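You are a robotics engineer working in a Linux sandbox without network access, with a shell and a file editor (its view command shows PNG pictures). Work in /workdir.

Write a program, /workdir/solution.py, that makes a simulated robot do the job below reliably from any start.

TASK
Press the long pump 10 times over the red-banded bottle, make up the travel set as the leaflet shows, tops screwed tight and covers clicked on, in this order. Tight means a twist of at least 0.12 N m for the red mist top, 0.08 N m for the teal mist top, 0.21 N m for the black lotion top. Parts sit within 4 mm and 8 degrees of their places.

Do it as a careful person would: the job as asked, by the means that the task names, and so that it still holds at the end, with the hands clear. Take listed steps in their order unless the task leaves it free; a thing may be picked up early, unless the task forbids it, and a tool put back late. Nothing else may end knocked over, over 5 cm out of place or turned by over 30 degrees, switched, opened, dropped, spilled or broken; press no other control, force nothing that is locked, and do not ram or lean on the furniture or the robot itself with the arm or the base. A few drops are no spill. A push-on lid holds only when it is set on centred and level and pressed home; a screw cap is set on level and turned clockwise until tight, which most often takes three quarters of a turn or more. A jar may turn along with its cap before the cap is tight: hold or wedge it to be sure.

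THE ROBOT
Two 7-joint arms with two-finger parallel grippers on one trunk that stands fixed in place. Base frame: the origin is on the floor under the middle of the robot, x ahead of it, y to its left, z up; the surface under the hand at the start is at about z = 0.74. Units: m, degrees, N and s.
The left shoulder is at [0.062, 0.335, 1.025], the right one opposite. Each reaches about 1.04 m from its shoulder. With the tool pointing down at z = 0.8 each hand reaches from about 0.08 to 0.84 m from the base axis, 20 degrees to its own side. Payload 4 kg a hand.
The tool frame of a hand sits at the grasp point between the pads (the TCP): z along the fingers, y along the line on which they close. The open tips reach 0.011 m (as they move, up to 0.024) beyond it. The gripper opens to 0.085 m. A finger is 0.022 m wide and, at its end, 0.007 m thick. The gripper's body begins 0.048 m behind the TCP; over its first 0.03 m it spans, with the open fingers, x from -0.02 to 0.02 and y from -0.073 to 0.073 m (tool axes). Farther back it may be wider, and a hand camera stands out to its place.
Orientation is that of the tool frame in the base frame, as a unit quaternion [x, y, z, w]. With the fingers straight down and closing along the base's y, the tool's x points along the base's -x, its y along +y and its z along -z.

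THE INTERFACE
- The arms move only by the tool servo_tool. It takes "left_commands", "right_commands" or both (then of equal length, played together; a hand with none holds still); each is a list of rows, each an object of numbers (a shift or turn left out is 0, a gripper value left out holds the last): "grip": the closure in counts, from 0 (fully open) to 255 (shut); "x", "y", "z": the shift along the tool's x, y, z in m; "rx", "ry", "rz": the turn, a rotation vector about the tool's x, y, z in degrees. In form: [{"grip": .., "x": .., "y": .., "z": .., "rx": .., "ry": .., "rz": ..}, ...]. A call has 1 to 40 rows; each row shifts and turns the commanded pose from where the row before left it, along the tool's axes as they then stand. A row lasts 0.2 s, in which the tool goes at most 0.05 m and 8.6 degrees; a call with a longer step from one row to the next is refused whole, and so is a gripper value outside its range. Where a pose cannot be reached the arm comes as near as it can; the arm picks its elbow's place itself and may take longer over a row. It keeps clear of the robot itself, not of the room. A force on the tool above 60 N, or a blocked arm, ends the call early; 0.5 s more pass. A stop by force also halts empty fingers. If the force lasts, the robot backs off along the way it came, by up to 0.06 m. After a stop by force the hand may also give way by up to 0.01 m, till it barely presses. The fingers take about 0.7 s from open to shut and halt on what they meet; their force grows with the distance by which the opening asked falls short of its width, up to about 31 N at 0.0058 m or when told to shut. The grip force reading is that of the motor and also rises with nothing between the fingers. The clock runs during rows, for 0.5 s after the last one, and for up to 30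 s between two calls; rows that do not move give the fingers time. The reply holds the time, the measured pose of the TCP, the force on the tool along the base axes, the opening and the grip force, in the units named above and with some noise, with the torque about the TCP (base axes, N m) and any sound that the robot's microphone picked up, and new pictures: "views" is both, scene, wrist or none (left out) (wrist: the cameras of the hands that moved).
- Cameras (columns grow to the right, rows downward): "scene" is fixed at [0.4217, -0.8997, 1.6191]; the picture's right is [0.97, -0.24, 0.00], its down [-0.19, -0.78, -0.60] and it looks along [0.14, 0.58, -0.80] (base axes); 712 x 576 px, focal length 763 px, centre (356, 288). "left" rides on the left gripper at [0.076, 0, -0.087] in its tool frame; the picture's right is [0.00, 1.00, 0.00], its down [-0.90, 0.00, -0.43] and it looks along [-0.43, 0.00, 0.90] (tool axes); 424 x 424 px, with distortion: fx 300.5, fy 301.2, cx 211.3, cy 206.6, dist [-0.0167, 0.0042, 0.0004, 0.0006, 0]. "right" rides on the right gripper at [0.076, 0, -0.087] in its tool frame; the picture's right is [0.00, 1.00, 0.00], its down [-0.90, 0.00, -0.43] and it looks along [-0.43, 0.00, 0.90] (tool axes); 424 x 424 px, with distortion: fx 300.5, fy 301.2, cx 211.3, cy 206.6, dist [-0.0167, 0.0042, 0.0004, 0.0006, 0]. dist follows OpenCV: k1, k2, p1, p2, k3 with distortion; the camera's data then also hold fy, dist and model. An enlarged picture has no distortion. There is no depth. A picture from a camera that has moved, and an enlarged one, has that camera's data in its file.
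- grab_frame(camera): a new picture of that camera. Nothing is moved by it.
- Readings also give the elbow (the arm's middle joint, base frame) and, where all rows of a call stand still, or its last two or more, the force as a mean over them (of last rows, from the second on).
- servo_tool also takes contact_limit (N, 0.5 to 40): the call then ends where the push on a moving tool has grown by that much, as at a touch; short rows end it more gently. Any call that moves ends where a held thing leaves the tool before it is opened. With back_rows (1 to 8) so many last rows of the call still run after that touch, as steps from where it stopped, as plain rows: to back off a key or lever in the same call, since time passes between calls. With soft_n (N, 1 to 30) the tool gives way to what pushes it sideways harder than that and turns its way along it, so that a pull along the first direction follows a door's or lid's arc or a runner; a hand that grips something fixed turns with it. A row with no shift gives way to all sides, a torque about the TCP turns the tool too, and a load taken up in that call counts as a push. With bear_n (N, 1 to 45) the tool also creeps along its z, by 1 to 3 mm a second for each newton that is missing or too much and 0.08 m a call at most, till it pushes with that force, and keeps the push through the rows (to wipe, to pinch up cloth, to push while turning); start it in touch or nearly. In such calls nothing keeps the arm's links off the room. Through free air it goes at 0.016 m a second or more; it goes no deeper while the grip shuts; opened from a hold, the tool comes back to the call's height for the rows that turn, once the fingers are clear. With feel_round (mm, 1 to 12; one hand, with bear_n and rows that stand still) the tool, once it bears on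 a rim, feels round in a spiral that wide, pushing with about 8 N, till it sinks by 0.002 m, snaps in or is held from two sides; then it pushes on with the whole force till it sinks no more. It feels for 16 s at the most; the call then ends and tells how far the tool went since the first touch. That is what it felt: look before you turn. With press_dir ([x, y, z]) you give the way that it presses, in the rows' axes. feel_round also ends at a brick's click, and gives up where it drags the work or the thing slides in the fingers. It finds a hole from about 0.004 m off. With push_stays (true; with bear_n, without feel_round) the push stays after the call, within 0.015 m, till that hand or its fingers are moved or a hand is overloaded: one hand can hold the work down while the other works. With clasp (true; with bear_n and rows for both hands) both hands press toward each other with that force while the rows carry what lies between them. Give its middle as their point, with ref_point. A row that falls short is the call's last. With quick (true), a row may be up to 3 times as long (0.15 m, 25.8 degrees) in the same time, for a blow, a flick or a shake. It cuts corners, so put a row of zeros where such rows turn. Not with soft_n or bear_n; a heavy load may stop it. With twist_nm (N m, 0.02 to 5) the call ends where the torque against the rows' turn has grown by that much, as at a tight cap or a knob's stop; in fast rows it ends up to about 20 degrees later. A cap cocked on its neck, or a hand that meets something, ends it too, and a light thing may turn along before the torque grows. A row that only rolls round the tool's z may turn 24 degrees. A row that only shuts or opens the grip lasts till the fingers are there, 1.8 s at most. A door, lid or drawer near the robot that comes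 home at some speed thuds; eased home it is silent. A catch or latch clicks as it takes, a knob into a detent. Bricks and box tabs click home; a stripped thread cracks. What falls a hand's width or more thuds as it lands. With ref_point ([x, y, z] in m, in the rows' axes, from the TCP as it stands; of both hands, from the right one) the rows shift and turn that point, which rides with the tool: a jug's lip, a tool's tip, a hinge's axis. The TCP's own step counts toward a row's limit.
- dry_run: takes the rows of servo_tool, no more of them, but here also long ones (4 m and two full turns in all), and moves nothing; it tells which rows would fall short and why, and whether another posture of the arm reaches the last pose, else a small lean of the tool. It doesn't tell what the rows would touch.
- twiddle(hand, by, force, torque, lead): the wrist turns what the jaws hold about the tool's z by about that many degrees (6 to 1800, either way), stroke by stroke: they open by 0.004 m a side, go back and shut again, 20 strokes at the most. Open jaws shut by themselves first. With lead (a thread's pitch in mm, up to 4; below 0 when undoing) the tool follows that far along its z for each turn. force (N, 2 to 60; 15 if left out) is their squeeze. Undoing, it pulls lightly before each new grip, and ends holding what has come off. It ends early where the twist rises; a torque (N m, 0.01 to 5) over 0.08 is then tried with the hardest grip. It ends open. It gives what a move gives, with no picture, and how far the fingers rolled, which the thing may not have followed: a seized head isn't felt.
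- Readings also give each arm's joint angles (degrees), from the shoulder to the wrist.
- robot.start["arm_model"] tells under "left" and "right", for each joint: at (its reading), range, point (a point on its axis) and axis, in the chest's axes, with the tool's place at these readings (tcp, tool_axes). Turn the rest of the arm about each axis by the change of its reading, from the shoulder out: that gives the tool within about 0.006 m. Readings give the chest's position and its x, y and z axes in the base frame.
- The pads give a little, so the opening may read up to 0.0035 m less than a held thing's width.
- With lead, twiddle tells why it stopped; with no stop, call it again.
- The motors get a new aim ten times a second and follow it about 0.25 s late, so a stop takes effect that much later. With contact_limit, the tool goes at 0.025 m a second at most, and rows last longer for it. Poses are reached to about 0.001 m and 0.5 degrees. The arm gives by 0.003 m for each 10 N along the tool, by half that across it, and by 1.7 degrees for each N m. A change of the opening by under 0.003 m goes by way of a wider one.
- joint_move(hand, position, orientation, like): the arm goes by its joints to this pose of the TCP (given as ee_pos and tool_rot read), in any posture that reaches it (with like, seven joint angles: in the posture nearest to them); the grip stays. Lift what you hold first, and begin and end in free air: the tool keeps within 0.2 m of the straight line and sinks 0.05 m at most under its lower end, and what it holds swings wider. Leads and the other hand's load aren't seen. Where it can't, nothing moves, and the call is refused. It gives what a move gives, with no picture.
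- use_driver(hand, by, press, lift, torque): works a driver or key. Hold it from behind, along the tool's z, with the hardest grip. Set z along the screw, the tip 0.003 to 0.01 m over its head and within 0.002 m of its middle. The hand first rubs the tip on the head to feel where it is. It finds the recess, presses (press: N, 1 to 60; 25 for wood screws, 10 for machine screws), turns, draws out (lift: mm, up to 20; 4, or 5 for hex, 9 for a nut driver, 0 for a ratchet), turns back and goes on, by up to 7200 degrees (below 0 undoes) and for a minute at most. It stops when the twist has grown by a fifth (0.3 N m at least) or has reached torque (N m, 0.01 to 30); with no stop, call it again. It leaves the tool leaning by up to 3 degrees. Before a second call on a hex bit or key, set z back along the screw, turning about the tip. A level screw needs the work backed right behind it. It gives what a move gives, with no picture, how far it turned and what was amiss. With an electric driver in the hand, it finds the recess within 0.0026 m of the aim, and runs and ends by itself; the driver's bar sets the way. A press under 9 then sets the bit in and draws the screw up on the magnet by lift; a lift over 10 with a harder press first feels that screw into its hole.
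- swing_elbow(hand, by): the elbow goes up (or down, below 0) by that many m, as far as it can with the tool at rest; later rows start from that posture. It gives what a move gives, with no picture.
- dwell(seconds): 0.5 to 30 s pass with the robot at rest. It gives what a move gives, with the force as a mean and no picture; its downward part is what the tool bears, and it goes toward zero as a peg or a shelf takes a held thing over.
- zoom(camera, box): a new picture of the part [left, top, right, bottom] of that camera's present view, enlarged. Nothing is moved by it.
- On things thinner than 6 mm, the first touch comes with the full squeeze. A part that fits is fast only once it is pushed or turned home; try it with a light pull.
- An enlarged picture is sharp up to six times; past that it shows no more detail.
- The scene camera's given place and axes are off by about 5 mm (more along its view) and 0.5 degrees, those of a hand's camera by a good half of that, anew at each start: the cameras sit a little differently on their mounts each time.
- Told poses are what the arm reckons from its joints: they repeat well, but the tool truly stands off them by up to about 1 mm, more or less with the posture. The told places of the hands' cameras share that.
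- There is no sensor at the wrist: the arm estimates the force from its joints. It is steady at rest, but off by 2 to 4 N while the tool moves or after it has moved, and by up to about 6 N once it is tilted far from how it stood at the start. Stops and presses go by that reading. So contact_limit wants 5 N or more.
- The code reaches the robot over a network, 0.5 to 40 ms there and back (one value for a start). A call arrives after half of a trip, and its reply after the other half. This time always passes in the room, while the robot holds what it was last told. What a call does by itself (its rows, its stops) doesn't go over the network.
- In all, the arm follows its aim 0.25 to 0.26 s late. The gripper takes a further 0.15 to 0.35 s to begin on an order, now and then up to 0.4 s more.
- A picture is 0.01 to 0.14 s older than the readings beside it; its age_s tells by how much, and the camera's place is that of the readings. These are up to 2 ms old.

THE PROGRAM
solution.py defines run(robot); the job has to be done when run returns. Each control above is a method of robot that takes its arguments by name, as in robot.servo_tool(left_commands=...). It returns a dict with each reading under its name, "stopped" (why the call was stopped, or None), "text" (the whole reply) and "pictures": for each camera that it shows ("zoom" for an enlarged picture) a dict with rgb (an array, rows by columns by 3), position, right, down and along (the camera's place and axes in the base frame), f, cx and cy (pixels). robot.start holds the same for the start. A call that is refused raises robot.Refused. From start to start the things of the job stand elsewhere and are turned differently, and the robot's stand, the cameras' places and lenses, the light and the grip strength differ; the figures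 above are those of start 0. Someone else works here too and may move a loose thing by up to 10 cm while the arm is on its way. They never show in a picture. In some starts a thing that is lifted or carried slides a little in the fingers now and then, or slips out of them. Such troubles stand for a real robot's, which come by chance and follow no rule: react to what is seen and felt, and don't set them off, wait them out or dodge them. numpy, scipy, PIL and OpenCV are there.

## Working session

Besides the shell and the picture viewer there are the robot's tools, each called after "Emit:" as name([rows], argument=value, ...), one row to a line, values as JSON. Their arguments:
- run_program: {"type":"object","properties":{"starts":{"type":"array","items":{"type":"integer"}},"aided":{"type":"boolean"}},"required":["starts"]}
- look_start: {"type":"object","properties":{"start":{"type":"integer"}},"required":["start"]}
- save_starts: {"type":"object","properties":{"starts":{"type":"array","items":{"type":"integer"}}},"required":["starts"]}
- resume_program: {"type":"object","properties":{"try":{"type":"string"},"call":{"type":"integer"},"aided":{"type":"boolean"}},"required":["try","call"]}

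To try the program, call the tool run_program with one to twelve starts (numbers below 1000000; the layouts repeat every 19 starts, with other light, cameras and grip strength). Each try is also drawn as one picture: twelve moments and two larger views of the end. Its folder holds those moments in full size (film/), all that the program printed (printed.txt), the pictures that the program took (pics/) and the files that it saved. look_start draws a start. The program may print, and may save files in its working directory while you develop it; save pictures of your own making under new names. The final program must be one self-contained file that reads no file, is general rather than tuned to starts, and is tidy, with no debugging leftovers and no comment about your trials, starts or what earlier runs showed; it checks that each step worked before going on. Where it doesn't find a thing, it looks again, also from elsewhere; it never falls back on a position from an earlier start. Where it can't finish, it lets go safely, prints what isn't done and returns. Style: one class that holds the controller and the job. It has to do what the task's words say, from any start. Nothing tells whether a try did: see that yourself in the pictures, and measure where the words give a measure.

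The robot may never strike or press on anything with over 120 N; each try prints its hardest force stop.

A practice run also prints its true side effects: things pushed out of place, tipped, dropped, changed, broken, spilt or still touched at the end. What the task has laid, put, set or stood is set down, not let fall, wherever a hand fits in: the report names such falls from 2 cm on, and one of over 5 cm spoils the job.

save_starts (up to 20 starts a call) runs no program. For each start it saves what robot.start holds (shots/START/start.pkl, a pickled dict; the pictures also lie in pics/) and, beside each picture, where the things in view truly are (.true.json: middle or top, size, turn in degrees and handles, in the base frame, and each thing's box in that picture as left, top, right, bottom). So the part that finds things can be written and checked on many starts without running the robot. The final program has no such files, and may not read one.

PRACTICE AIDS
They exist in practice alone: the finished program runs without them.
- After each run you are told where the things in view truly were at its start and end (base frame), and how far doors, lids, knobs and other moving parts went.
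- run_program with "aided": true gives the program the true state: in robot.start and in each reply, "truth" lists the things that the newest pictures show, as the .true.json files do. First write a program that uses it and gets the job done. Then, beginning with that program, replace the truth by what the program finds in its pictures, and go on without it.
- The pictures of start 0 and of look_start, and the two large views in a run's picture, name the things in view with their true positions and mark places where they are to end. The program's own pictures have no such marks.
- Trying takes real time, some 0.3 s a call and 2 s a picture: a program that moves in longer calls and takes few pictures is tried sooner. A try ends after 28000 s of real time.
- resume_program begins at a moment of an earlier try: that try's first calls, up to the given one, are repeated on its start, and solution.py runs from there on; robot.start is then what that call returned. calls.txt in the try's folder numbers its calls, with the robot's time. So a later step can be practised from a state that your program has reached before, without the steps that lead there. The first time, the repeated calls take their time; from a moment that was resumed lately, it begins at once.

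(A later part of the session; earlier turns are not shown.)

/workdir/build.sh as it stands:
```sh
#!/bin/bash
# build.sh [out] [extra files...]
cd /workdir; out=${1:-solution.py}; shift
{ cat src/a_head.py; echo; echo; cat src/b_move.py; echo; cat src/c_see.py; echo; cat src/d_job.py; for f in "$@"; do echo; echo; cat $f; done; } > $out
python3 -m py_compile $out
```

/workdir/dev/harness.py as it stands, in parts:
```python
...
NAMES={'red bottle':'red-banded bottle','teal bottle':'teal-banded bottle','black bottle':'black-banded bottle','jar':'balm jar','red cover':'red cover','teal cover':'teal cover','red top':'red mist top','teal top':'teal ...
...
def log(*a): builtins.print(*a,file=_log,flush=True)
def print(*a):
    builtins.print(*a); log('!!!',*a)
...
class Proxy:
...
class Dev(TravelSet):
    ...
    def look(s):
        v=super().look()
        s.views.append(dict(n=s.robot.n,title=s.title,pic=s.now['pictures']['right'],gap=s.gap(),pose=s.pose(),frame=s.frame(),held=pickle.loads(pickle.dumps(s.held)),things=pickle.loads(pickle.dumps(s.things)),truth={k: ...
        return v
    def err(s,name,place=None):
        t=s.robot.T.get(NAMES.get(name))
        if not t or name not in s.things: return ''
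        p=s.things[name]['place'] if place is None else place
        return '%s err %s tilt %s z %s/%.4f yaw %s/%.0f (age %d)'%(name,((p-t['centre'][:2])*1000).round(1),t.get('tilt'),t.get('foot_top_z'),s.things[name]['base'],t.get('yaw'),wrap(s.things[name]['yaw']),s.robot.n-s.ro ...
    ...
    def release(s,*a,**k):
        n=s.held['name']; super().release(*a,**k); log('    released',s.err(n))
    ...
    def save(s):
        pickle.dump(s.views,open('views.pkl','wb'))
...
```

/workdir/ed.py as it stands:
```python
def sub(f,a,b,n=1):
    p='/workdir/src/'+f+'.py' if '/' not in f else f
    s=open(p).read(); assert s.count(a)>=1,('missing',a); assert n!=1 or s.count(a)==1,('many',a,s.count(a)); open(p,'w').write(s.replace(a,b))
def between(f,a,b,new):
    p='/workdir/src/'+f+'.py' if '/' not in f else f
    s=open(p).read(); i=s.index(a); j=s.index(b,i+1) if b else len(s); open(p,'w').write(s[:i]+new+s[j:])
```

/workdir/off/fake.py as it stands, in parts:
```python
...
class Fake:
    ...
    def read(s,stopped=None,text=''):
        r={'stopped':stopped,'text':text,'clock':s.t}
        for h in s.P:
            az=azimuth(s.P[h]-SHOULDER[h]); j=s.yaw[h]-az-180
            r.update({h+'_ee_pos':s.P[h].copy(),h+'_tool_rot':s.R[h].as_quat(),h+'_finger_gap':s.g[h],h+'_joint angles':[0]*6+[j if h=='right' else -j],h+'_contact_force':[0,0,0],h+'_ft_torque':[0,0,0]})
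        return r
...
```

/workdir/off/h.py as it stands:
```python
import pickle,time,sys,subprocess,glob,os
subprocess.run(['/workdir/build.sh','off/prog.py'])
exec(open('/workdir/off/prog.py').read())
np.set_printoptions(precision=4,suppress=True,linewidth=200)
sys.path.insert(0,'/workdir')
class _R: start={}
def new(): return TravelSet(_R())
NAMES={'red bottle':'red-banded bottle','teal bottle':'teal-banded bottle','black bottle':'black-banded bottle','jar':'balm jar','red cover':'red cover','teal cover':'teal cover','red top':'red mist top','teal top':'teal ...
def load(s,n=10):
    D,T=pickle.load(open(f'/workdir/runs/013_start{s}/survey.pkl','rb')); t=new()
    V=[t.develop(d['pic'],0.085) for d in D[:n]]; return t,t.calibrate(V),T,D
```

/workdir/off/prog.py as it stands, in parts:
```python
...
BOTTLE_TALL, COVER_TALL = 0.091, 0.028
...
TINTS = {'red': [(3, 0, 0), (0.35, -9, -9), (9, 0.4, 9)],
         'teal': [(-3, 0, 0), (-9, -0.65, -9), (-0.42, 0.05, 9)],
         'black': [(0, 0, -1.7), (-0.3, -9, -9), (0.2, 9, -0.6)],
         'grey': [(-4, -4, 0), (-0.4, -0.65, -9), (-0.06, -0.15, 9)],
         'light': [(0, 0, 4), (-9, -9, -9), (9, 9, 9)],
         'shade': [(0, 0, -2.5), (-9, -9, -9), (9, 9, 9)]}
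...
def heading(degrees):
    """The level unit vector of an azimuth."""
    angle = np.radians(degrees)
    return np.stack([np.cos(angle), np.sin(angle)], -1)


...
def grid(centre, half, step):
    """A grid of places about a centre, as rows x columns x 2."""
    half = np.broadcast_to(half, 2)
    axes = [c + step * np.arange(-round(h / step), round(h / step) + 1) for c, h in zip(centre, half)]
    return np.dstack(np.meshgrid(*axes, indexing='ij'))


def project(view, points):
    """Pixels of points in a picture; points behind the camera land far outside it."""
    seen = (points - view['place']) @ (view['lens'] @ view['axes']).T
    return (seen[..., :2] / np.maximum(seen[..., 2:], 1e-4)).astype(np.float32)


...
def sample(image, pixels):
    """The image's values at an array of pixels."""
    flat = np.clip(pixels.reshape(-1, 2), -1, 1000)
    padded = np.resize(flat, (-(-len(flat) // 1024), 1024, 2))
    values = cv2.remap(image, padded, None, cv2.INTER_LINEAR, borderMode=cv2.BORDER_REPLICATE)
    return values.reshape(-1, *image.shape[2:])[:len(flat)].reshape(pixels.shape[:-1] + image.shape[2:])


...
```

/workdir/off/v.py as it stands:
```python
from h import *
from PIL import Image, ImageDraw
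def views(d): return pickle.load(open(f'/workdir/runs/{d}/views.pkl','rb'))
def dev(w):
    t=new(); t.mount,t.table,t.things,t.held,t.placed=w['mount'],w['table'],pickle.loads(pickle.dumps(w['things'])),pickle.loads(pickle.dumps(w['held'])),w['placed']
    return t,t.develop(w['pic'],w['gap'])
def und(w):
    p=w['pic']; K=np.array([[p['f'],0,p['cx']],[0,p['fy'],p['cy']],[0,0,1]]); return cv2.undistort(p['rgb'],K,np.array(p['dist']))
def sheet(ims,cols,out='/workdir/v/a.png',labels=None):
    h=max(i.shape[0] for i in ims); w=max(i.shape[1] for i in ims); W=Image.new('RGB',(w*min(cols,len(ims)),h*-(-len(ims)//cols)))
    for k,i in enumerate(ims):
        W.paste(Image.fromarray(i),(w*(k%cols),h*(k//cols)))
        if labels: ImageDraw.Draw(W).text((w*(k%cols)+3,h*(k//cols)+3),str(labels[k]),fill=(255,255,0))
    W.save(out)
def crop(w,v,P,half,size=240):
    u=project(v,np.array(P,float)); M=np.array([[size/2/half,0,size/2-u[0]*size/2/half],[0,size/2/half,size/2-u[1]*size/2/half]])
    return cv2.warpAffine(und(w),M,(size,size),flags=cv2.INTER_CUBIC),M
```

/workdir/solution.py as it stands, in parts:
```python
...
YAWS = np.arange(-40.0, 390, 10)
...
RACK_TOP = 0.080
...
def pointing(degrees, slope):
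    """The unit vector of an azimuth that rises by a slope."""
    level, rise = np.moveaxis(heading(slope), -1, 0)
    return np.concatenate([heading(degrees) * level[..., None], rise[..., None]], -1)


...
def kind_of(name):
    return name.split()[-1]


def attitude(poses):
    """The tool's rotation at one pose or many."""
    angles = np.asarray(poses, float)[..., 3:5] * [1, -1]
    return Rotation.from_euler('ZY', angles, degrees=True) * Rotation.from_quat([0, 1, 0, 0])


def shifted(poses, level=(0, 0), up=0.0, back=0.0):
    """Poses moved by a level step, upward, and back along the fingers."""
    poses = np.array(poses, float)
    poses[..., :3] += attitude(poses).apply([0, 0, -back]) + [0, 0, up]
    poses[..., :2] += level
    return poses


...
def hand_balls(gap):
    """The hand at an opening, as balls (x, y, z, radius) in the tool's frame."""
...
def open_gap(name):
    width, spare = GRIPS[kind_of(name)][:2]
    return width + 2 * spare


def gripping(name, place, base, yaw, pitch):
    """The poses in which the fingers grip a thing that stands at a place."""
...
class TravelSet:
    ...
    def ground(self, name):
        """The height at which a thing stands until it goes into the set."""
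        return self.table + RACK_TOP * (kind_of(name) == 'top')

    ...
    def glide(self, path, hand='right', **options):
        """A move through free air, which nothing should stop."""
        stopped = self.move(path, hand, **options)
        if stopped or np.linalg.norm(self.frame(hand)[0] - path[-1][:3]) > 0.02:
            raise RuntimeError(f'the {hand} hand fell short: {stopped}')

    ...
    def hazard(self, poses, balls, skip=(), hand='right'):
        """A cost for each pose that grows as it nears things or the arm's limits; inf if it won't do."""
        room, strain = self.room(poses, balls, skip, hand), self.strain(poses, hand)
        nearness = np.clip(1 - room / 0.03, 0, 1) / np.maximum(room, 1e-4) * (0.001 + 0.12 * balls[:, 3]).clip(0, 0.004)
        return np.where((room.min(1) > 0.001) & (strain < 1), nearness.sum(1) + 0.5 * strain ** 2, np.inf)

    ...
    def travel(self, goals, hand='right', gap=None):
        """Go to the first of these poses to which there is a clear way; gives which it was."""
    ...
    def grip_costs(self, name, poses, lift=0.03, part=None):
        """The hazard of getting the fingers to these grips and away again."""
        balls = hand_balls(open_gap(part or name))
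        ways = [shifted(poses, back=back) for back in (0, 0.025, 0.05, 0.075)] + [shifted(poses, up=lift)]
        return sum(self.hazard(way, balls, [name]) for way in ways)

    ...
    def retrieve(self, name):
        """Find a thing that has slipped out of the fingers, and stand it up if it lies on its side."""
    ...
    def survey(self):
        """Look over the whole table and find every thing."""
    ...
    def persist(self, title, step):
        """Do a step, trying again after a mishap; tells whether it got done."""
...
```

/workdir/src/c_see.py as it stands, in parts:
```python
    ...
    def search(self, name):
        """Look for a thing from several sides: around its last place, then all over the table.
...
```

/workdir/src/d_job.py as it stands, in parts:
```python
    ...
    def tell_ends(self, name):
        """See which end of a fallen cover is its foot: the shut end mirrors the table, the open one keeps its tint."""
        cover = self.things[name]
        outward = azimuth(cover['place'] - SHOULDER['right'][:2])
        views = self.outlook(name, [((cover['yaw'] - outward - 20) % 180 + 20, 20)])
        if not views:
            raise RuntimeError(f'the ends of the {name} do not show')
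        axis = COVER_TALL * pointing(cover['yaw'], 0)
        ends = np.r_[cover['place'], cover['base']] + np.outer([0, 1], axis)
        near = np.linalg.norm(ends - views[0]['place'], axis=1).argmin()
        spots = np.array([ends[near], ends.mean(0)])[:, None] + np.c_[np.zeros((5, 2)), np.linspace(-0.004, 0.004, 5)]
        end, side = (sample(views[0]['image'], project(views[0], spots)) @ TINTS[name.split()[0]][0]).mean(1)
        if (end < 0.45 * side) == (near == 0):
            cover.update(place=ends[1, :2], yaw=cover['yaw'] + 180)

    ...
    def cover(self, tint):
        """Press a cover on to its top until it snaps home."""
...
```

```bash
cd /workdir && export PYTHONPATH=$PYTHONPATH:off OMP_NUM_THREADS=1 && d=$(ls -d runs/037*) && sed -n 1,17p $d/log.txt | cut -c1-170; cat > off/q3.py <<'E'
from v import *
V=views('037_start89')
ims=[]
for w in (V[0],V[1],V[5]):
    t,v=dev(w); ims.append(crop(w,v,[0.68,-0.22,0.77],110,420)[0])
sheet(ims,3)
E
python3 off/q3.py
```

```text
  #257 390.9 r23  [ 0.6079 -0.3165  0.946 ] y46.5 p20.1 F [1.3, -2.1, 0.1] Tz -0.06 g 0.0848 j [33, 48, 77, 92, -68, 82, -81]  
      ~ teal mist top [0.654, -0.267, 0.879] -> [0.693, -0.21, 0.752] yaw 73.0 tilt 90
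  #258 391.6 r1 views=wrist [ 0.6079 -0.3163  0.9455] y46.7 p20.0 F [0.8, -2.6, 0.3] Tz -0.03 g 0.0848 j [33, 48, 77, 92, -68, 82, -81]  
  #260 393.8 r7  [ 0.6597 -0.3048  0.9541] y96.7 p10.2 F [-0.1, -2.0, -0.6] Tz -0.13 g 0.0848 j [22, 56, 66, 58, -57, 97, -55]  
  #261 394.5 r1 views=wrist [ 0.6595 -0.3048  0.9543] y96.6 p10.2 F [-0.5, -2.0, -0.2] Tz -0.16 g 0.0848 j [22, 56, 66, 58, -57, 97, -55]  
  #263 397.1 r10  [ 0.6332 -0.2606  0.9569] y167.1 p-10.2 F [-0.6, -1.0, -0.1] Tz -0.16 g 0.0848 j [42, 45, 64, 79, -41, 70, 9]  
  #264 397.8 r1 views=wrist [ 0.6332 -0.2606  0.9571] y166.9 p-10.2 F [0.0, -0.6, 0.8] Tz -0.04 g 0.0848 j [42, 45, 64, 79, -41, 70, 9]  
    lying 3 fit 0.46 [  0.7203  -0.2158   0.7481 344.0401  -1.6882] err [ 2.3  1.3 -3.2] tilt 90 age 0
    spot True fit 0.10 teal top err [27.3 -5.8] tilt 90 z [0.74, 0.763]/0.7481 yaw 73.0/-16 (age 0)
  #266 405.9 r16  [ 0.6669 -0.2799  0.9388] y50.0 p25.0 F [-1.1, -2.5, -0.5] Tz 0.02 g 0.0848 j [29, 52, 71, 83, -74, 82, -83]  
  #267 406.6 r1 views=wrist [ 0.6669 -0.2801  0.9387] y50.1 p24.9 F [-1.7, -2.1, -0.3] Tz -0.03 g 0.0848 j [29, 52, 71, 83, -74, 82, -83]  
  #269 409.2 r10  [ 0.7241 -0.2225  0.9581] y120.4 p-0.4 F [-0.1, -2.0, -1.4] Tz -0.08 g 0.0848 j [22, 64, 65, 28, -55, 102, -55]  
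  #270 409.9 r1 views=wrist [ 0.7241 -0.2223  0.9583] y120.3 p-0.3 F [0.8, -2.4, -1.2] Tz -0.09 g 0.0848 j [22, 64, 65, 29, -55, 102, -55]  
  #272 412.9 r11  [ 0.6554 -0.2389  0.9465] y200.4 p-25.3 F [1.1, -2.1, 0.0] Tz 0.17 g 0.0848 j [36, 36, 50, 94, -52, 48, 55]  
  #273 413.6 r1 views=wrist [ 0.6556 -0.239   0.9463] y200.4 p-25.3 F [0.9, -2.3, 0.0] Tz 0.24 g 0.0848 j [36, 36, 50, 94, -52, 48, 54]  
    lying 3 fit 0.52 [  0.719   -0.2165   0.7485 342.3299   7.0359] err [ 1.4  1.4 -6.6] tilt 90 age 0
    spot True fit 0.00 teal top err [26.  -6.5] tilt 90 z [0.74, 0.763]/0.7485 yaw 73.0/-18 (age 0)
```

View /workdir/v/a.png

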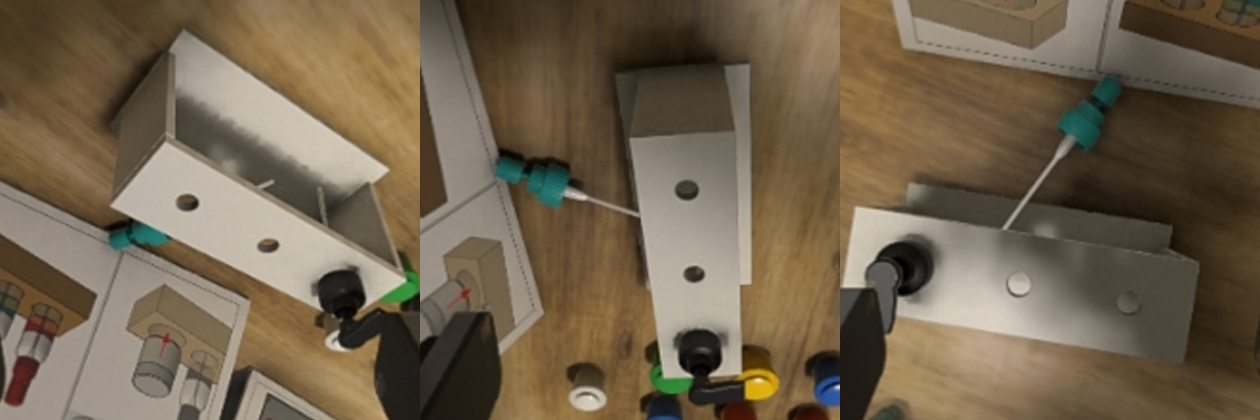

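```bash
cd /workdir && cat > dev/lean.py <<'E'
class Cap(BaseException): pass
class Dev5(Dev):
    def find_lying(s,name,views,centre,half):
        p,f=super().find_lying(name,views,centre,half); T=s.robot.T.get(NAMES[name],{})
        c=p[:3]+{'top':-0.026,'jar':0.0215,'cover':0.014}[kind_of(name)]*pointing(p[3],p[4])
        log('    lying',len(views),'fit %.2f'%f,p,'err',((c-T.get('centre',0))*1000).round(1),'tilt',T.get('tilt',0),'age',s.robot.n-s.robot.seen.get(T.get('name'),0)); return p,f
    def take(s,name,pose,part=None):
        log('    TAKE',name,part,pose); super().take(name,pose,part)
    def servo(s,*a,**k):
        if s.robot.n>125: raise Cap()
        return super().servo(*a,**k)
def run(robot):
    job=Dev5(Proxy(robot,0)); job.robot.job=job
    try:
        job.title='survey'; job.survey()
        k=int(abs(robot.start['right_ee_pos'][0])*1e4)
        name=['red top','teal top','black top'][k%3]; top=job.things[name]
        best=None
        for yaw in YAWS:
            for sign in (1,-1):
                pose=gripping(name,top['place'],top['base'],yaw,-22*sign)
                up=shifted(pose,up=0.019); slot=np.r_[job.slots[name],job.table+RACK_TOP]
                P=up+np.outer(np.linspace(0,1,6),[0,0,0,0,52*sign]); P[:,:3]=slot-attitude(P).apply(attitude(up).inv().apply(slot-up[:3]))
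                c=job.grip_costs(name,pose[None])[0]+job.hazard(P,hand_balls(.035),[name,'rack']).max()+job.hazard(shifted(P[-1],back=0.06),hand_balls(.035),[name])[0]+0.3*np.random.default_rng(k+int(yaw)+100+sign).random()
                if best is None or c<best[0]: best=c,pose,P
        _,pose,P=best
        job.travel(shifted(pose,back=0.06),gap=open_gap(name)); job.take(name,pose); job.glide(list(P),step=0.005)
        job.release(); job.dropped.add(name); job.things[name].update(base=job.ground(name),place=job.slots[name]); job.look(); log('DROP',job.err(name))
        job.title='x'; ok=job.persist('x',lambda:job.retrieve(name)); log('RECOVERED',ok,job.err(name))
    except Cap: log('CAP')
    finally: job.save()
E
./build.sh solution.py dev/harness.py dev/lean.py
```

```text
(no output)
```

Emit:
run_program(starts=[0,1,2,3], aided=true)

```text
start 0: the program crashed; ended at 35 s after 24 calls; force stops 0; side effects: none; picture: runs/038_start0/film.png
truly, at the start (base frame, m): long pump middle [0.697, -0.552, 0.94], slid to -0.0 (shut 0.0, open 0.02); red-banded bottle middle [0.561, -0.416, 0.785], turned 106.0 degrees; bamboo caddy middle [0.522, -0.209, 0.755], turned -113.0 degrees; teal-banded bottle middle [0.558, -0.612, 0.785], turned -61.0 degrees; black-banded bottle middle [0.49, -0.431, 0.785], turned 143.0 degrees; balm jar middle [0.697, -0.321, 0.762], turned -174.0 degrees; red mist top middle [0.75, -0.197, 0.794], turned 175.0 degrees; red cover middle [0.631, -0.186, 0.754], turned -5.0 degrees; teal mist top middle [0.746, -0.245, 0.794], turned 175.0 degrees; teal cover middle [0.657, -0.123, 0.754], turned -5.0 degrees; black lotion top middle [0.755, -0.149, 0.793], turned 175.0 degrees; long-spouted pump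 top middle [0.704, -0.565, 0.829], turned -152.0 degrees; round sanitiser bottle middle [0.704, -0.565, 0.819], turned -152.0 degrees
truly, at the end (base frame, m): long pump middle [0.697, -0.552, 0.94], slid to -0.0 (shut 0.0, open 0.02); red-banded bottle middle [0.561, -0.416, 0.785], turned 106.0 degrees; bamboo caddy middle [0.522, -0.209, 0.755], turned -113.0 degrees; teal-banded bottle middle [0.558, -0.612, 0.785], turned -61.0 degrees; black-banded bottle middle [0.49, -0.431, 0.785], turned 143.0 degrees; balm jar middle [0.697, -0.321, 0.762], turned -174.0 degrees; red mist top middle [0.75, -0.197, 0.794], turned 175.0 degrees; red cover middle [0.631, -0.186, 0.754], turned -5.0 degrees; teal mist top middle [0.746, -0.245, 0.794], turned 175.0 degrees; teal cover middle [0.657, -0.123, 0.754], turned -5.0 degrees; black lotion top middle [0.755, -0.149, 0.793], turned 175.0 degrees; long-spouted pump top middle [0.704, -0.565, 0.829], turned -152.0 degrees; teal mist button middle [0.746, -0.245, 0.851], slid to -0.0 (shut 0.0, open 0.005); round sanitiser bottle middle [0.704, -0.565, 0.819], turned -152.0 degrees; travel set leaflet middle [0.93, -0.289, 0.873], turned -86.0 degrees; drying stand middle [0.75, -0.197, 0.78], turned -95.0 degrees
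truly, parts that move: long pump slides from 0 (shut) to 20 (open) mm: -0 at the start, -0 to -0 on the way, -0 at the end; teal mist button slides from 0 (shut) to 5 (open) mm: -0 at the start, -0 to -0 on the way, -0 at the end; red mist button slides from 0 (shut) to 5 (open) mm: -0 at the start, -0 to -0 on the way, -0 at the end; black lotion pump slides from 0 (shut) to 6 (open) mm: -0 at the start, -0 to -0 on the way, -0 at the end
Traceback (most recent call last):
  File "solution.py", line 1784, in run
    job.travel(shifted(pose,back=0.06),gap=open_gap(name)); job.take(name,pose); job.glide(list(P),step=0.005)
    ~~~~~~~~~~^^^^^^^^^^^^^^^^^^^^^^^^^^^^^^^^^^^^^^^^^^^^
  File "solution.py", line 559, in travel
    raise RuntimeError(f'the {hand} hand has no clear way')
RuntimeError: the right hand has no clear way

start 1: the program ran to its end; ended at 150 s after 78 calls; force stops 0; side effects: none; picture: runs/038_start1/film.png
truly, at the start (base frame, m): long pump middle [0.685, -0.608, 0.94], slid to -0.0 (shut 0.0, open 0.02); red-banded bottle middle [0.459, -0.363, 0.785], turned -103.0 degrees; bamboo caddy middle [0.65, -0.434, 0.755], turned 153.0 degrees; teal-banded bottle middle [0.409, -0.696, 0.785], turned 130.0 degrees; black-banded bottle middle [0.512, -0.671, 0.785], turned -158.0 degrees; balm jar middle [0.719, -0.11, 0.762], turned -166.0 degrees; red mist top middle [0.662, -0.257, 0.794], turned 174.0 degrees; red cover middle [0.543, -0.244, 0.754], turned -6.0 degrees; teal mist top middle [0.657, -0.304, 0.794], turned 174.0 degrees; teal cover middle [0.569, -0.181, 0.754], turned -6.0 degrees; black lotion top middle [0.667, -0.209, 0.793], turned 174.0 degrees; teal mist button middle [0.657, -0.304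, 0.851], slid to -0.0 (shut 0.0, open 0.005); blue arcade button middle [0.52, -0.075, 0.754], turned 0.0 degrees; red arcade button middle [0.52, -0.015, 0.754], turned 0.0 degrees; red mist button middle [0.662, -0.257, 0.851], slid to -0.0 (shut 0.0, open 0.005); long-spouted pump top middle [0.692, -0.62, 0.829], turned -149.0 degrees
truly, at the end (base frame, m): long pump middle [0.685, -0.608, 0.94], slid to -0.0 (shut 0.0, open 0.02); red-banded bottle middle [0.459, -0.363, 0.785], turned -103.0 degrees; bamboo caddy middle [0.65, -0.434, 0.755], turned 153.0 degrees; teal-banded bottle middle [0.409, -0.696, 0.785], turned 130.0 degrees; black-banded bottle middle [0.512, -0.671, 0.785], turned -158.0 degrees; balm jar middle [0.719, -0.11, 0.762], turned -166.0 degrees; red mist top middle [0.662, -0.255, 0.794], turned 174.0 degrees; red cover middle [0.543, -0.244, 0.754], turned -6.0 degrees; teal mist top middle [0.658, -0.304, 0.794], turned 150.0 degrees; teal cover middle [0.569, -0.181, 0.754], turned -6.0 degrees; black lotion top middle [0.667, -0.208, 0.793], turned 174.0 degrees; teal mist button middle [0.658, -0.304, 0.851], slid to -0.0 (shut 0.0, open 0.005); red mist button middle [0.662, -0.255, 0.851], slid to -0.0 (shut 0.0, open 0.005); black lotion pump middle [0.662, -0.207, 0.851], slid to -0.0 (shut 0.0, open 0.006); drying stand middle [0.662, -0.255, 0.78], turned -96.0 degrees; travel set leaflet middle [0.885, -0.331, 0.873], turned -91.0 degrees
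truly, parts that move: long pump slides from 0 (shut) to 20 (open) mm: -0 at the start, -0 to -0 on the way, -0 at the end; teal mist button slides from 0 (shut) to 5 (open) mm: -0 at the start, -0 to -0 on the way, -0 at the end; red mist button slides from 0 (shut) to 5 (open) mm: -0 at the start, -0 to -0 on the way, -0 at the end; black lotion pump slides from 0 (shut) to 6 (open) mm: -0 at the start, -0 to -0 on the way, -0 at the end

start 2: the program ran to its end; ended at 146 s after 75 calls; force stops 0; side effects: none; picture: runs/038_start2/film.png
truly, at the start (base frame, m): long pump middle [0.684, -0.553, 0.94], slid to -0.0 (shut 0.0, open 0.02); red-banded bottle middle [0.51, -0.68, 0.785], turned -37.0 degrees; bamboo caddy middle [0.514, -0.453, 0.755], turned -71.0 degrees; teal-banded bottle middle [0.655, -0.399, 0.785], turned 55.0 degrees; black-banded bottle middle [0.509, -0.194, 0.785], turned 45.0 degrees; balm jar middle [0.732, -0.438, 0.762], turned 174.0 degrees; red mist top middle [0.679, -0.193, 0.794], turned 179.0 degrees; red cover middle [0.559, -0.19, 0.754], turned -1.0 degrees; teal mist top middle [0.678, -0.241, 0.794], turned 179.0 degrees; teal cover middle [0.581, -0.125, 0.754], turned -1.0 degrees; black lotion top middle [0.68, -0.145, 0.793], turned 179.0 degrees; black lotion pump middle [0.675, -0.145, 0.851], slid to -0.0 (shut 0.0, open 0.006); red mist button middle [0.679, -0.193, 0.851], slid to -0.0 (shut 0.0, open 0.005); red arcade button middle [0.52, -0.015, 0.754], turned 0.0 degrees; blue arcade button middle [0.52, -0.075, 0.754], turned 0.0 degrees; red arcade button middle [0.58, -0.015, 0.754], turned 0.0 degrees
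truly, at the end (base frame, m): long pump middle [0.684, -0.553, 0.94], slid to -0.0 (shut 0.0, open 0.02); red-banded bottle middle [0.51, -0.68, 0.785], turned -37.0 degrees; bamboo caddy middle [0.514, -0.453, 0.755], turned -71.0 degrees; teal-banded bottle middle [0.655, -0.399, 0.785], turned 55.0 degrees; black-banded bottle middle [0.509, -0.194, 0.785], turned 45.0 degrees; balm jar middle [0.732, -0.438, 0.762], turned 174.0 degrees; red mist top middle [0.679, -0.191, 0.794], turned 178.0 degrees; red cover middle [0.559, -0.19, 0.754], turned -1.0 degrees; teal mist top middle [0.678, -0.238, 0.794], turned 178.0 degrees; teal cover middle [0.581, -0.125, 0.754], turned -1.0 degrees; black lotion top middle [0.68, -0.143, 0.793], turned 178.0 degrees; teal mist button middle [0.678, -0.238, 0.851], slid to -0.0 (shut 0.0, open 0.005); red mist button middle [0.679, -0.191, 0.851], slid to -0.0 (shut 0.0, open 0.005); black lotion pump middle [0.675, -0.143, 0.851], slid to -0.0 (shut 0.0, open 0.006); drying stand middle [0.678, -0.191, 0.78], turned -92.0 degrees; green arcade button middle [0.64, -0.075, 0.754], turned 0.0 degrees
truly, parts that move: long pump slides from 0 (shut) to 20 (open) mm: -0 at the start, -0 to -0 on the way, -0 at the end; black lotion pump slides from 0 (shut) to 6 (open) mm: -0 at the start, -0 to -0 on the way, -0 at the end; red mist button slides from 0 (shut) to 5 (open) mm: -0 at the start, -0 to -0 on the way, -0 at the end; teal mist button slides from 0 (shut) to 5 (open) mm: -0 at the start, -0 to -0 on the way, -0 at the end

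start 3: the program ran to its end; ended at 153 s after 78 calls; force stops 0; side effects: none; picture: runs/038_start3/film.png
truly, at the start (base frame, m): long pump middle [0.791, -0.545, 0.94], slid to -0.0 (shut 0.0, open 0.02); red-banded bottle middle [0.478, -0.535, 0.785], turned -136.0 degrees; bamboo caddy middle [0.612, -0.342, 0.755], turned -97.0 degrees; teal-banded bottle middle [0.464, -0.384, 0.785], turned 33.0 degrees; black-banded bottle middle [0.66, -0.548, 0.785], turned 119.0 degrees; balm jar middle [0.574, -0.562, 0.762], turned -30.0 degrees; red mist top middle [0.724, -0.175, 0.794], turned 179.0 degrees; red cover middle [0.604, -0.172, 0.754], turned -1.0 degrees; teal mist top middle [0.723, -0.223, 0.794], turned 179.0 degrees; teal cover middle [0.626, -0.108, 0.754], turned -1.0 degrees; black lotion top middle [0.725, -0.127, 0.793], turned 179.0 degrees; black lotion pump middle [0.72, -0.127, 0.851], slid to -0.0 (shut 0.0, open 0.006); blue arcade button middle [0.57, -0.025, 0.754], turned 0.0 degrees; red arcade button middle [0.57, 0.035, 0.754], turned 0.0 degrees; red mist button middle [0.724, -0.175, 0.851], slid to -0.0 (shut 0.0, open 0.005); yellow arcade button middle [0.63, -0.025, 0.754], turned 0.0 degrees
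truly, at the end (base frame, m): long pump middle [0.791, -0.545, 0.94], slid to -0.0 (shut 0.0, open 0.02); red-banded bottle middle [0.478, -0.535, 0.785], turned -136.0 degrees; bamboo caddy middle [0.612, -0.342, 0.755], turned -97.0 degrees; teal-banded bottle middle [0.464, -0.384, 0.785], turned 33.0 degrees; black-banded bottle middle [0.66, -0.548, 0.785], turned 119.0 degrees; balm jar middle [0.574, -0.562, 0.762], turned -30.0 degrees; red mist top middle [0.724, -0.172, 0.794], turned 178.0 degrees; red cover middle [0.604, -0.172, 0.754], turned -1.0 degrees; teal mist top middle [0.723, -0.22, 0.794], turned -62.0 degrees; teal cover middle [0.626, -0.108, 0.754], turned -1.0 degrees; black lotion top middle [0.726, -0.124, 0.793], turned 178.0 degrees; teal mist button middle [0.723, -0.22, 0.851], slid to -0.0 (shut 0.0, open 0.005); red mist button middle [0.724, -0.172, 0.851], slid to -0.0 (shut 0.0, open 0.005); black lotion pump middle [0.72, -0.124, 0.851], slid to -0.0 (shut 0.0, open 0.006); drying stand middle [0.723, -0.172, 0.78], turned -92.0 degrees; travel set leaflet middle [0.896, -0.237, 0.873], turned -85.0 degrees
truly, parts that move: long pump slides from 0 (shut) to 20 (open) mm: -0 at the start, -0 to -0 on the way, -0 at the end; black lotion pump slides from 0 (shut) to 6 (open) mm: -0 at the start, -0 to -0 on the way, -0 at the end; red mist button slides from 0 (shut) to 5 (open) mm: -0 at the start, -0 to -0 on the way, -0 at the end; teal mist button slides from 0 (shut) to 5 (open) mm: -0 at the start, -0 to -0 on the way, -0 at the end
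```

```bash
cd /workdir; for d in runs/038*; do echo "--- $d"; grep "DROP\|RECOV\|CAP\|lying\|TAKE\| ~ \|!!!\|released" $d/log.txt | cut -c1-170; done
```

```text
--- runs/038_start0
--- runs/038_start1
    TAKE teal top None [  0.6579  -0.2973   0.8481 270.      22.    ]
    released teal top err [  0.  -20.4] tilt 47 z [0.769, 0.856]/0.8317 yaw 164.0/174 (age 0)
DROP teal top err [-0.1 -5.2] tilt 47 z [0.769, 0.856]/0.8196 yaw 164.0/174 (age 0)
    lying 3 fit 0.35 [  0.659   -0.3192   0.8308 273.1781  42.4211] err [-0.  -1.   1.3] tilt 47 age 0
    lying 3 fit 0.34 [  0.6589  -0.3196   0.832  273.9109  41.8194] err [-0.4 -1.3  2.7] tilt 47 age 0
    TAKE teal top top [  0.6601  -0.3381   0.8534 273.9109 -45.    ]
    released teal top err [-0.1 -0.2] tilt 0 z [0.747, 0.84]/0.8196 yaw 150.0/-90 (age 0)
RECOVERED True teal top err [-0.2 -0.9] tilt 0 z [0.747, 0.84]/0.8196 yaw 150.0/-90 (age 0)
--- runs/038_start2
    TAKE teal top None [  0.6782  -0.2347   0.8493 270.      22.    ]
      ~ drying stand [0.679, -0.193, 0.78] -> [0.679, -0.189, 0.78] yaw -92.0 tilt 0
    released teal top err [  0.1 -21. ] tilt 47 z [0.775, 0.856]/0.8336 yaw 179.0/179 (age 0)
DROP teal top err [ 0.2 -5.6] tilt 47 z [0.775, 0.856]/0.8208 yaw 179.0/179 (age 0)
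    lying 3 fit 0.32 [  0.679   -0.2583   0.8359 269.2075  42.5713] err [ 1.2 -3.2  2.3] tilt 47 age 0
    lying 3 fit 0.35 [  0.6785  -0.2586   0.8357 269.2191  44.399 ] err [ 0.8 -4.   1.5] tilt 47 age 0
    TAKE teal top top [  0.6783  -0.2768   0.8573 269.2191 -45.    ]
      ~ teal mist top [0.678, -0.241, 0.803] -> [0.678, -0.238, 0.794] yaw 178.0 tilt 0
    released teal top err [ 0.2 -3.6] tilt 0 z [0.747, 0.84]/0.8208 yaw 178.0/-90 (age 0)
RECOVERED True teal top err [ 0.8 -1.1] tilt 0 z [0.747, 0.84]/0.8208 yaw 178.0/-90 (age 0)
--- runs/038_start3
    TAKE teal top None [  0.723   -0.2135   0.8493 280.      22.    ]
      ~ red mist top [0.724, -0.175, 0.793] -> [0.724, -0.171, 0.794] yaw 177.0 tilt 1
      ~ black lotion top [0.725, -0.127, 0.793] -> [0.727, -0.123, 0.794] yaw 177.0 tilt 1
      ~ drying stand [0.724, -0.175, 0.78] -> [0.724, -0.171, 0.781] yaw -92.0 tilt 1
      ~ teal mist top [0.723, -0.216, 0.814] -> [0.721, -0.213, 0.811] yaw -179.0 tilt 49
    released teal top err [  5.9 -22. ] tilt 49 z [0.769, 0.853]/0.8328 yaw -179.0/179 (age 0)
DROP teal top err [ 3.2 -7.2] tilt 49 z [0.769, 0.853]/0.8207 yaw -179.0/179 (age 0)
    lying 3 fit 0.33 [  0.7284  -0.2304   0.8298 289.6475  40.2453] err [0.7 1.2 2. ] tilt 49 age 0
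    lying 3 fit 0.34 [  0.7284  -0.2317   0.8306 289.3218  43.4032] err [ 1.2 -0.9  1.7] tilt 49 age 0
    TAKE teal top top [  0.7308  -0.2384   0.8523 109.3218   5.    ]
      ~ IN HAND teal mist top [-2.7  2.2  0.4] [0.725, -0.221, 0.882] yaw -62.0 tilt 0
      ~ teal mist top [0.724, -0.222, 0.803] -> [0.723, -0.22, 0.794] yaw -62.0 tilt 0
    released teal top err [ 1.2 -0.2] tilt 0 z [0.747, 0.84]/0.8207 yaw -62.0/50 (age 0)
RECOVERED True teal top err [0.7 1.8] tilt 0 z [0.747, 0.84]/0.8207 yaw -62.0/50 (age 0)
```

```bash
cd /workdir && export PYTHONPATH=$PYTHONPATH:off OMP_NUM_THREADS=1 && cat > off/q3.py <<'E'
from v import *
import re
ims=[];labs=[]
for s in (0,1,2,3,6,7):
    d=f'035_start{s}'; L=open(f'runs/{d}/log.txt').read().split('\n'); V={w['n']:w for w in views(d)}
    cnt={}
    for i,l in enumerate(L):
        if 'ENDS' in l:
            n=int(re.search(r'#(\d+)',[x for x in L[:i] if 'views=wrist' in x][-1]).group(1)); w=V[n]
            name=w['title'].replace('recover ','')
            cnt[name]=cnt.get(name,0)+1
            if cnt[name]>2: continue
            t,v=dev(w); cover=t.things[name]
            axis=COVER_TALL*pointing(cover['yaw'],0); ends=np.r_[cover['place'],cover['base']]+np.outer([0,1],axis)
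            near=np.linalg.norm(ends-v['place'],axis=1).argmin()
            spots=np.array([ends[near],ends.mean(0)])[:,None]+np.c_[np.zeros((5,2)),np.linspace(-0.004,0.004,5)]
            end,side=(sample(v['image'],project(v,spots))@TINTS[name.split()[0]][0]).mean(1)
            im,M=crop(w,v,ends.mean(0),26,230); im=im.copy()
            for u in project(v,spots).reshape(-1,2)[[0,4,5,9]]:
                p=M@np.r_[u,1]; cv2.circle(im,(int(p[0]),int(p[1])),1,(255,255,0),-1)
            ims.append(im); labs.append('%d %s %.2f/%.2f=%.2f'%(s,name[0],end,side,end/side))
sheet(ims,6,labels=labs)
E
python3 off/q3.py
```

```text
(no output)
```

View /workdir/v/a.png

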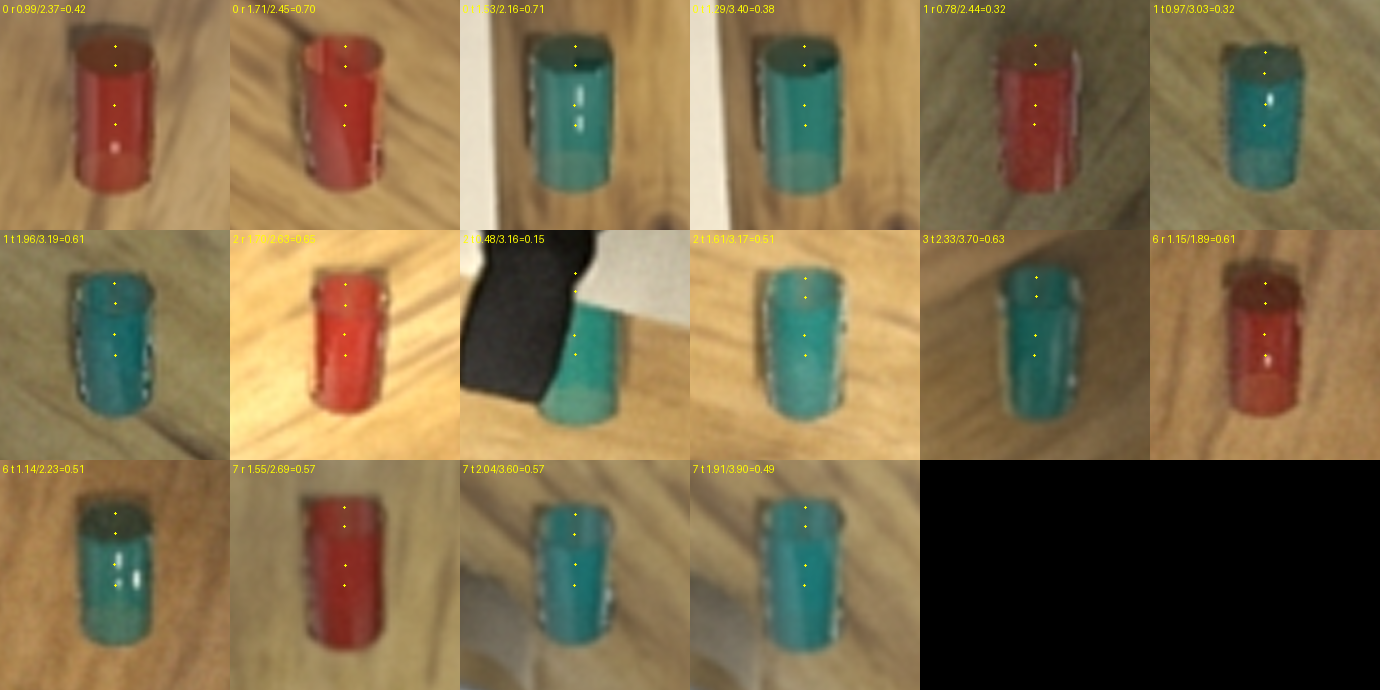

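```bash
cd /workdir && export PYTHONPATH=$PYTHONPATH:off OMP_NUM_THREADS=1 && cat > off/q3.py <<'E'
from v import *
import re
k=0; shut={0,2,3,4,5,8,11,12}; R=[]
for s in (0,1,2,3,6,7):
    d=f'035_start{s}'; L=open(f'runs/{d}/log.txt').read().split('\n'); V={w['n']:w for w in views(d)}
    cnt={}
    for i,l in enumerate(L):
        if 'ENDS' in l:
            n=int(re.search(r'#(\d+)',[x for x in L[:i] if 'views=wrist' in x][-1]).group(1)); w=V[n]
            name=w['title'].replace('recover ','')
            cnt[name]=cnt.get(name,0)+1
            if cnt[name]>2: continue
            t,v=dev(w); cover=t.things[name]
            axis=COVER_TALL*pointing(cover['yaw'],0); ends=np.r_[cover['place'],cover['base']]+np.outer([0,1],axis)
            near=np.linalg.norm(ends-v['place'],axis=1).argmin()
            patch=grid((0,0),0.005,0.001).reshape(-1,2)@[np.r_[heading(cover['yaw']+90),0],(0,0,1)]
            spots=np.array([ends[near],ends.mean(0),ends[1-near]])[:,None]+patch
            c=np.median(sample(v['image'],project(v,spots)),1); tint=c@TINTS[name.split()[0]][0]
            R.append((k in shut,k,name[0],'bright near %.2f far %.2f'%(c[0,2]-c[1,2],c[2,2]-c[1,2]),'tint near %.2f far %.2f'%(tint[0]/tint[1],tint[2]/tint[1]),'diff b %.2f t %.2f'%(c[0,2]-c[2,2],(tint[0]-tint[2])/tint[1]))); k+=1
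for r in sorted(R): print(*r)
E
python3 off/q3.py
```

```text
False 1 r bright near 0.03 far 0.21 tint near 0.74 far 0.57 diff b -0.18 t 0.17
False 6 t bright near -0.00 far 0.10 tint near 0.67 far 0.64 diff b -0.10 t 0.03
False 7 r bright near 0.05 far 0.01 tint near 0.76 far 0.88 diff b 0.04 t -0.12
False 9 t bright near 0.08 far 0.13 tint near 0.63 far 0.69 diff b -0.05 t -0.07
False 10 t bright near 0.01 far 0.09 tint near 0.69 far 0.71 diff b -0.09 t -0.01
False 13 r bright near 0.15 far 0.03 tint near 0.62 far 0.77 diff b 0.12 t -0.15
False 14 t bright near 0.09 far 0.08 tint near 0.61 far 0.71 diff b 0.01 t -0.10
False 15 t bright near 0.13 far 0.10 tint near 0.57 far 0.70 diff b 0.04 t -0.12
True 0 r bright near -0.15 far 0.15 tint near 0.45 far 0.71 diff b -0.30 t -0.27
True 2 t bright near -0.46 far 0.02 tint near 0.58 far 0.78 diff b -0.48 t -0.20
True 3 t bright near -0.31 far 0.17 tint near 0.39 far 0.57 diff b -0.48 t -0.18
True 4 r bright near -0.03 far 0.03 tint near 0.32 far 0.83 diff b -0.06 t -0.52
True 5 t bright near -0.12 far 0.16 tint near 0.30 far 0.61 diff b -0.28 t -0.31
True 8 t bright near -0.55 far 0.29 tint near 0.16 far 0.59 diff b -0.84 t -0.43
True 11 r bright near -0.30 far 0.13 tint near 0.56 far 0.74 diff b -0.42 t -0.18
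True 12 t bright near -0.42 far 0.04 tint near 0.46 far 0.79 diff b -0.46 t -0.33
```

```bash
cd /workdir && export PYTHONPATH=$PYTHONPATH:off OMP_NUM_THREADS=1 && python3 - <<'E'
from ed import *
sub('d_job','''which end of a fallen cover is its foot: the shut end mirrors the table, the open one keeps its tint."""''','''which end of a fallen cover is its foot: the shut end looks darker and duller than the open one."""''')
between('d_job','''        spots = np.array([ends[near], ends.mean(0)])''','''            cover.update(place=ends[1''','''        patch = grid((0, 0), 0.005, 0.001).reshape(-1, 2) @ [pointing(cover['yaw'] + 90, 0), (0, 0, 1)]
        end, side = (np.median(sample(views[0]['image'], project(views[0], middle + patch)), 0)
                     for middle in (ends[near], ends.mean(0)))
        if (end[0] / side[0] + end[2] - side[2] < 0.48) == (near == 0):
''')
E
sed -n '/def tell_ends/,/def gather/p' src/d_job.py
cat > off/q3.py <<'E'
from v import *
import re
k=0; shut={0,2,3,4,5,8,11,12}
for s in (0,1,2,3,6,7):
    d=f'035_start{s}'; L=open(f'runs/{d}/log.txt').read().split('\n'); V={w['n']:w for w in views(d)}
    cnt={}
    for i,l in enumerate(L):
        if 'ENDS' in l:
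            n=int(re.search(r'#(\d+)',[x for x in L[:i] if 'views=wrist' in x][-1]).group(1)); w=V[n]
            name=w['title'].replace('recover ','')
            cnt[name]=cnt.get(name,0)+1
            if cnt[name]>2: continue
            t,v=dev(w); t.outlook=lambda *a:[v]; t.tell_ends(name); c=t.things[name]
            head_near=(v['place'][:2]-c['place'])@heading(c['yaw'])>0.014
            print(k,head_near==(k in shut),end='; '); k+=1
E
python3 off/q3.py; echo; ./build.sh solution.py; awk 'length>120' solution.py; python3 -m pyflakes solution.py 2>&1 | head; python3 off/dbg.py 0 4 | grep -v "^   rb"; grep -n -i "start [0-9]\|trial\|debug\|truth" solution.py | cut -c1-140; wc solution.py
```

```text
    def tell_ends(self, name):
        """See which end of a fallen cover is its foot: the shut end looks darker and duller than the open one."""
        cover = self.things[name]
        outward = azimuth(cover['place'] - SHOULDER['right'][:2])
        views = self.outlook(name, [((cover['yaw'] - outward - 20) % 180 + 20, 20)])
        if not views:
            raise RuntimeError(f'the ends of the {name} do not show')
        axis = COVER_TALL * pointing(cover['yaw'], 0)
        ends = np.r_[cover['place'], cover['base']] + np.outer([0, 1], axis)
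        near = np.linalg.norm(ends - views[0]['place'], axis=1).argmin()
        patch = grid((0, 0), 0.005, 0.001).reshape(-1, 2) @ [pointing(cover['yaw'] + 90, 0), (0, 0, 1)]
        end, side = (np.median(sample(views[0]['image'], project(views[0], middle + patch)), 0)
                     for middle in (ends[near], ends.mean(0)))
        if (end[0] / side[0] + end[2] - side[2] < 0.48) == (near == 0):
            cover.update(place=ends[1, :2], yaw=cover['yaw'] + 180)

    def gather(self, name):
0 True; 1 True; 2 True; 3 True; 4 True; 5 True; 6 True; 7 True; 8 True; 9 True; 10 True; 11 True; 12 True; 13 True; 14 True; 15 True; 
python3.13: No module named pyflakes
0
The travel set is made up.
   sim 567 s, 344 calls, 48 pics, cpu 14
4
    tight: the jar 96 room 4.0 pose 87 [ 0.529 -0.428  0.915 40.    20.   ] ball [-0.006  0.     0.059  0.   ] vs black top strain 0.00
The travel set is made up.
   sim 563 s, 346 calls, 49 pics, cpu 15
46:TRIAL_PULL, TRIAL_TURN = 0.016, 30      # how far a top is pulled up and turned to feel whether it is tight
1495:        firm = not self.nudge([0, 0, TRIAL_PULL], rows=3) and apart() - slack < 0.002
1498:            self.turn(TRIAL_TURN)
1502:            self.nudge([0, 0, -TRIAL_PULL], rows=3)
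1513:        self.turn(TRIAL_TURN, THREAD_PITCH)
 1636 10401 89448 solution.py
```

```bash
cd /workdir && cp solution.py sol_039.py && rm -rf src_039 && cp -r src src_039
```

```text
(no output)
```

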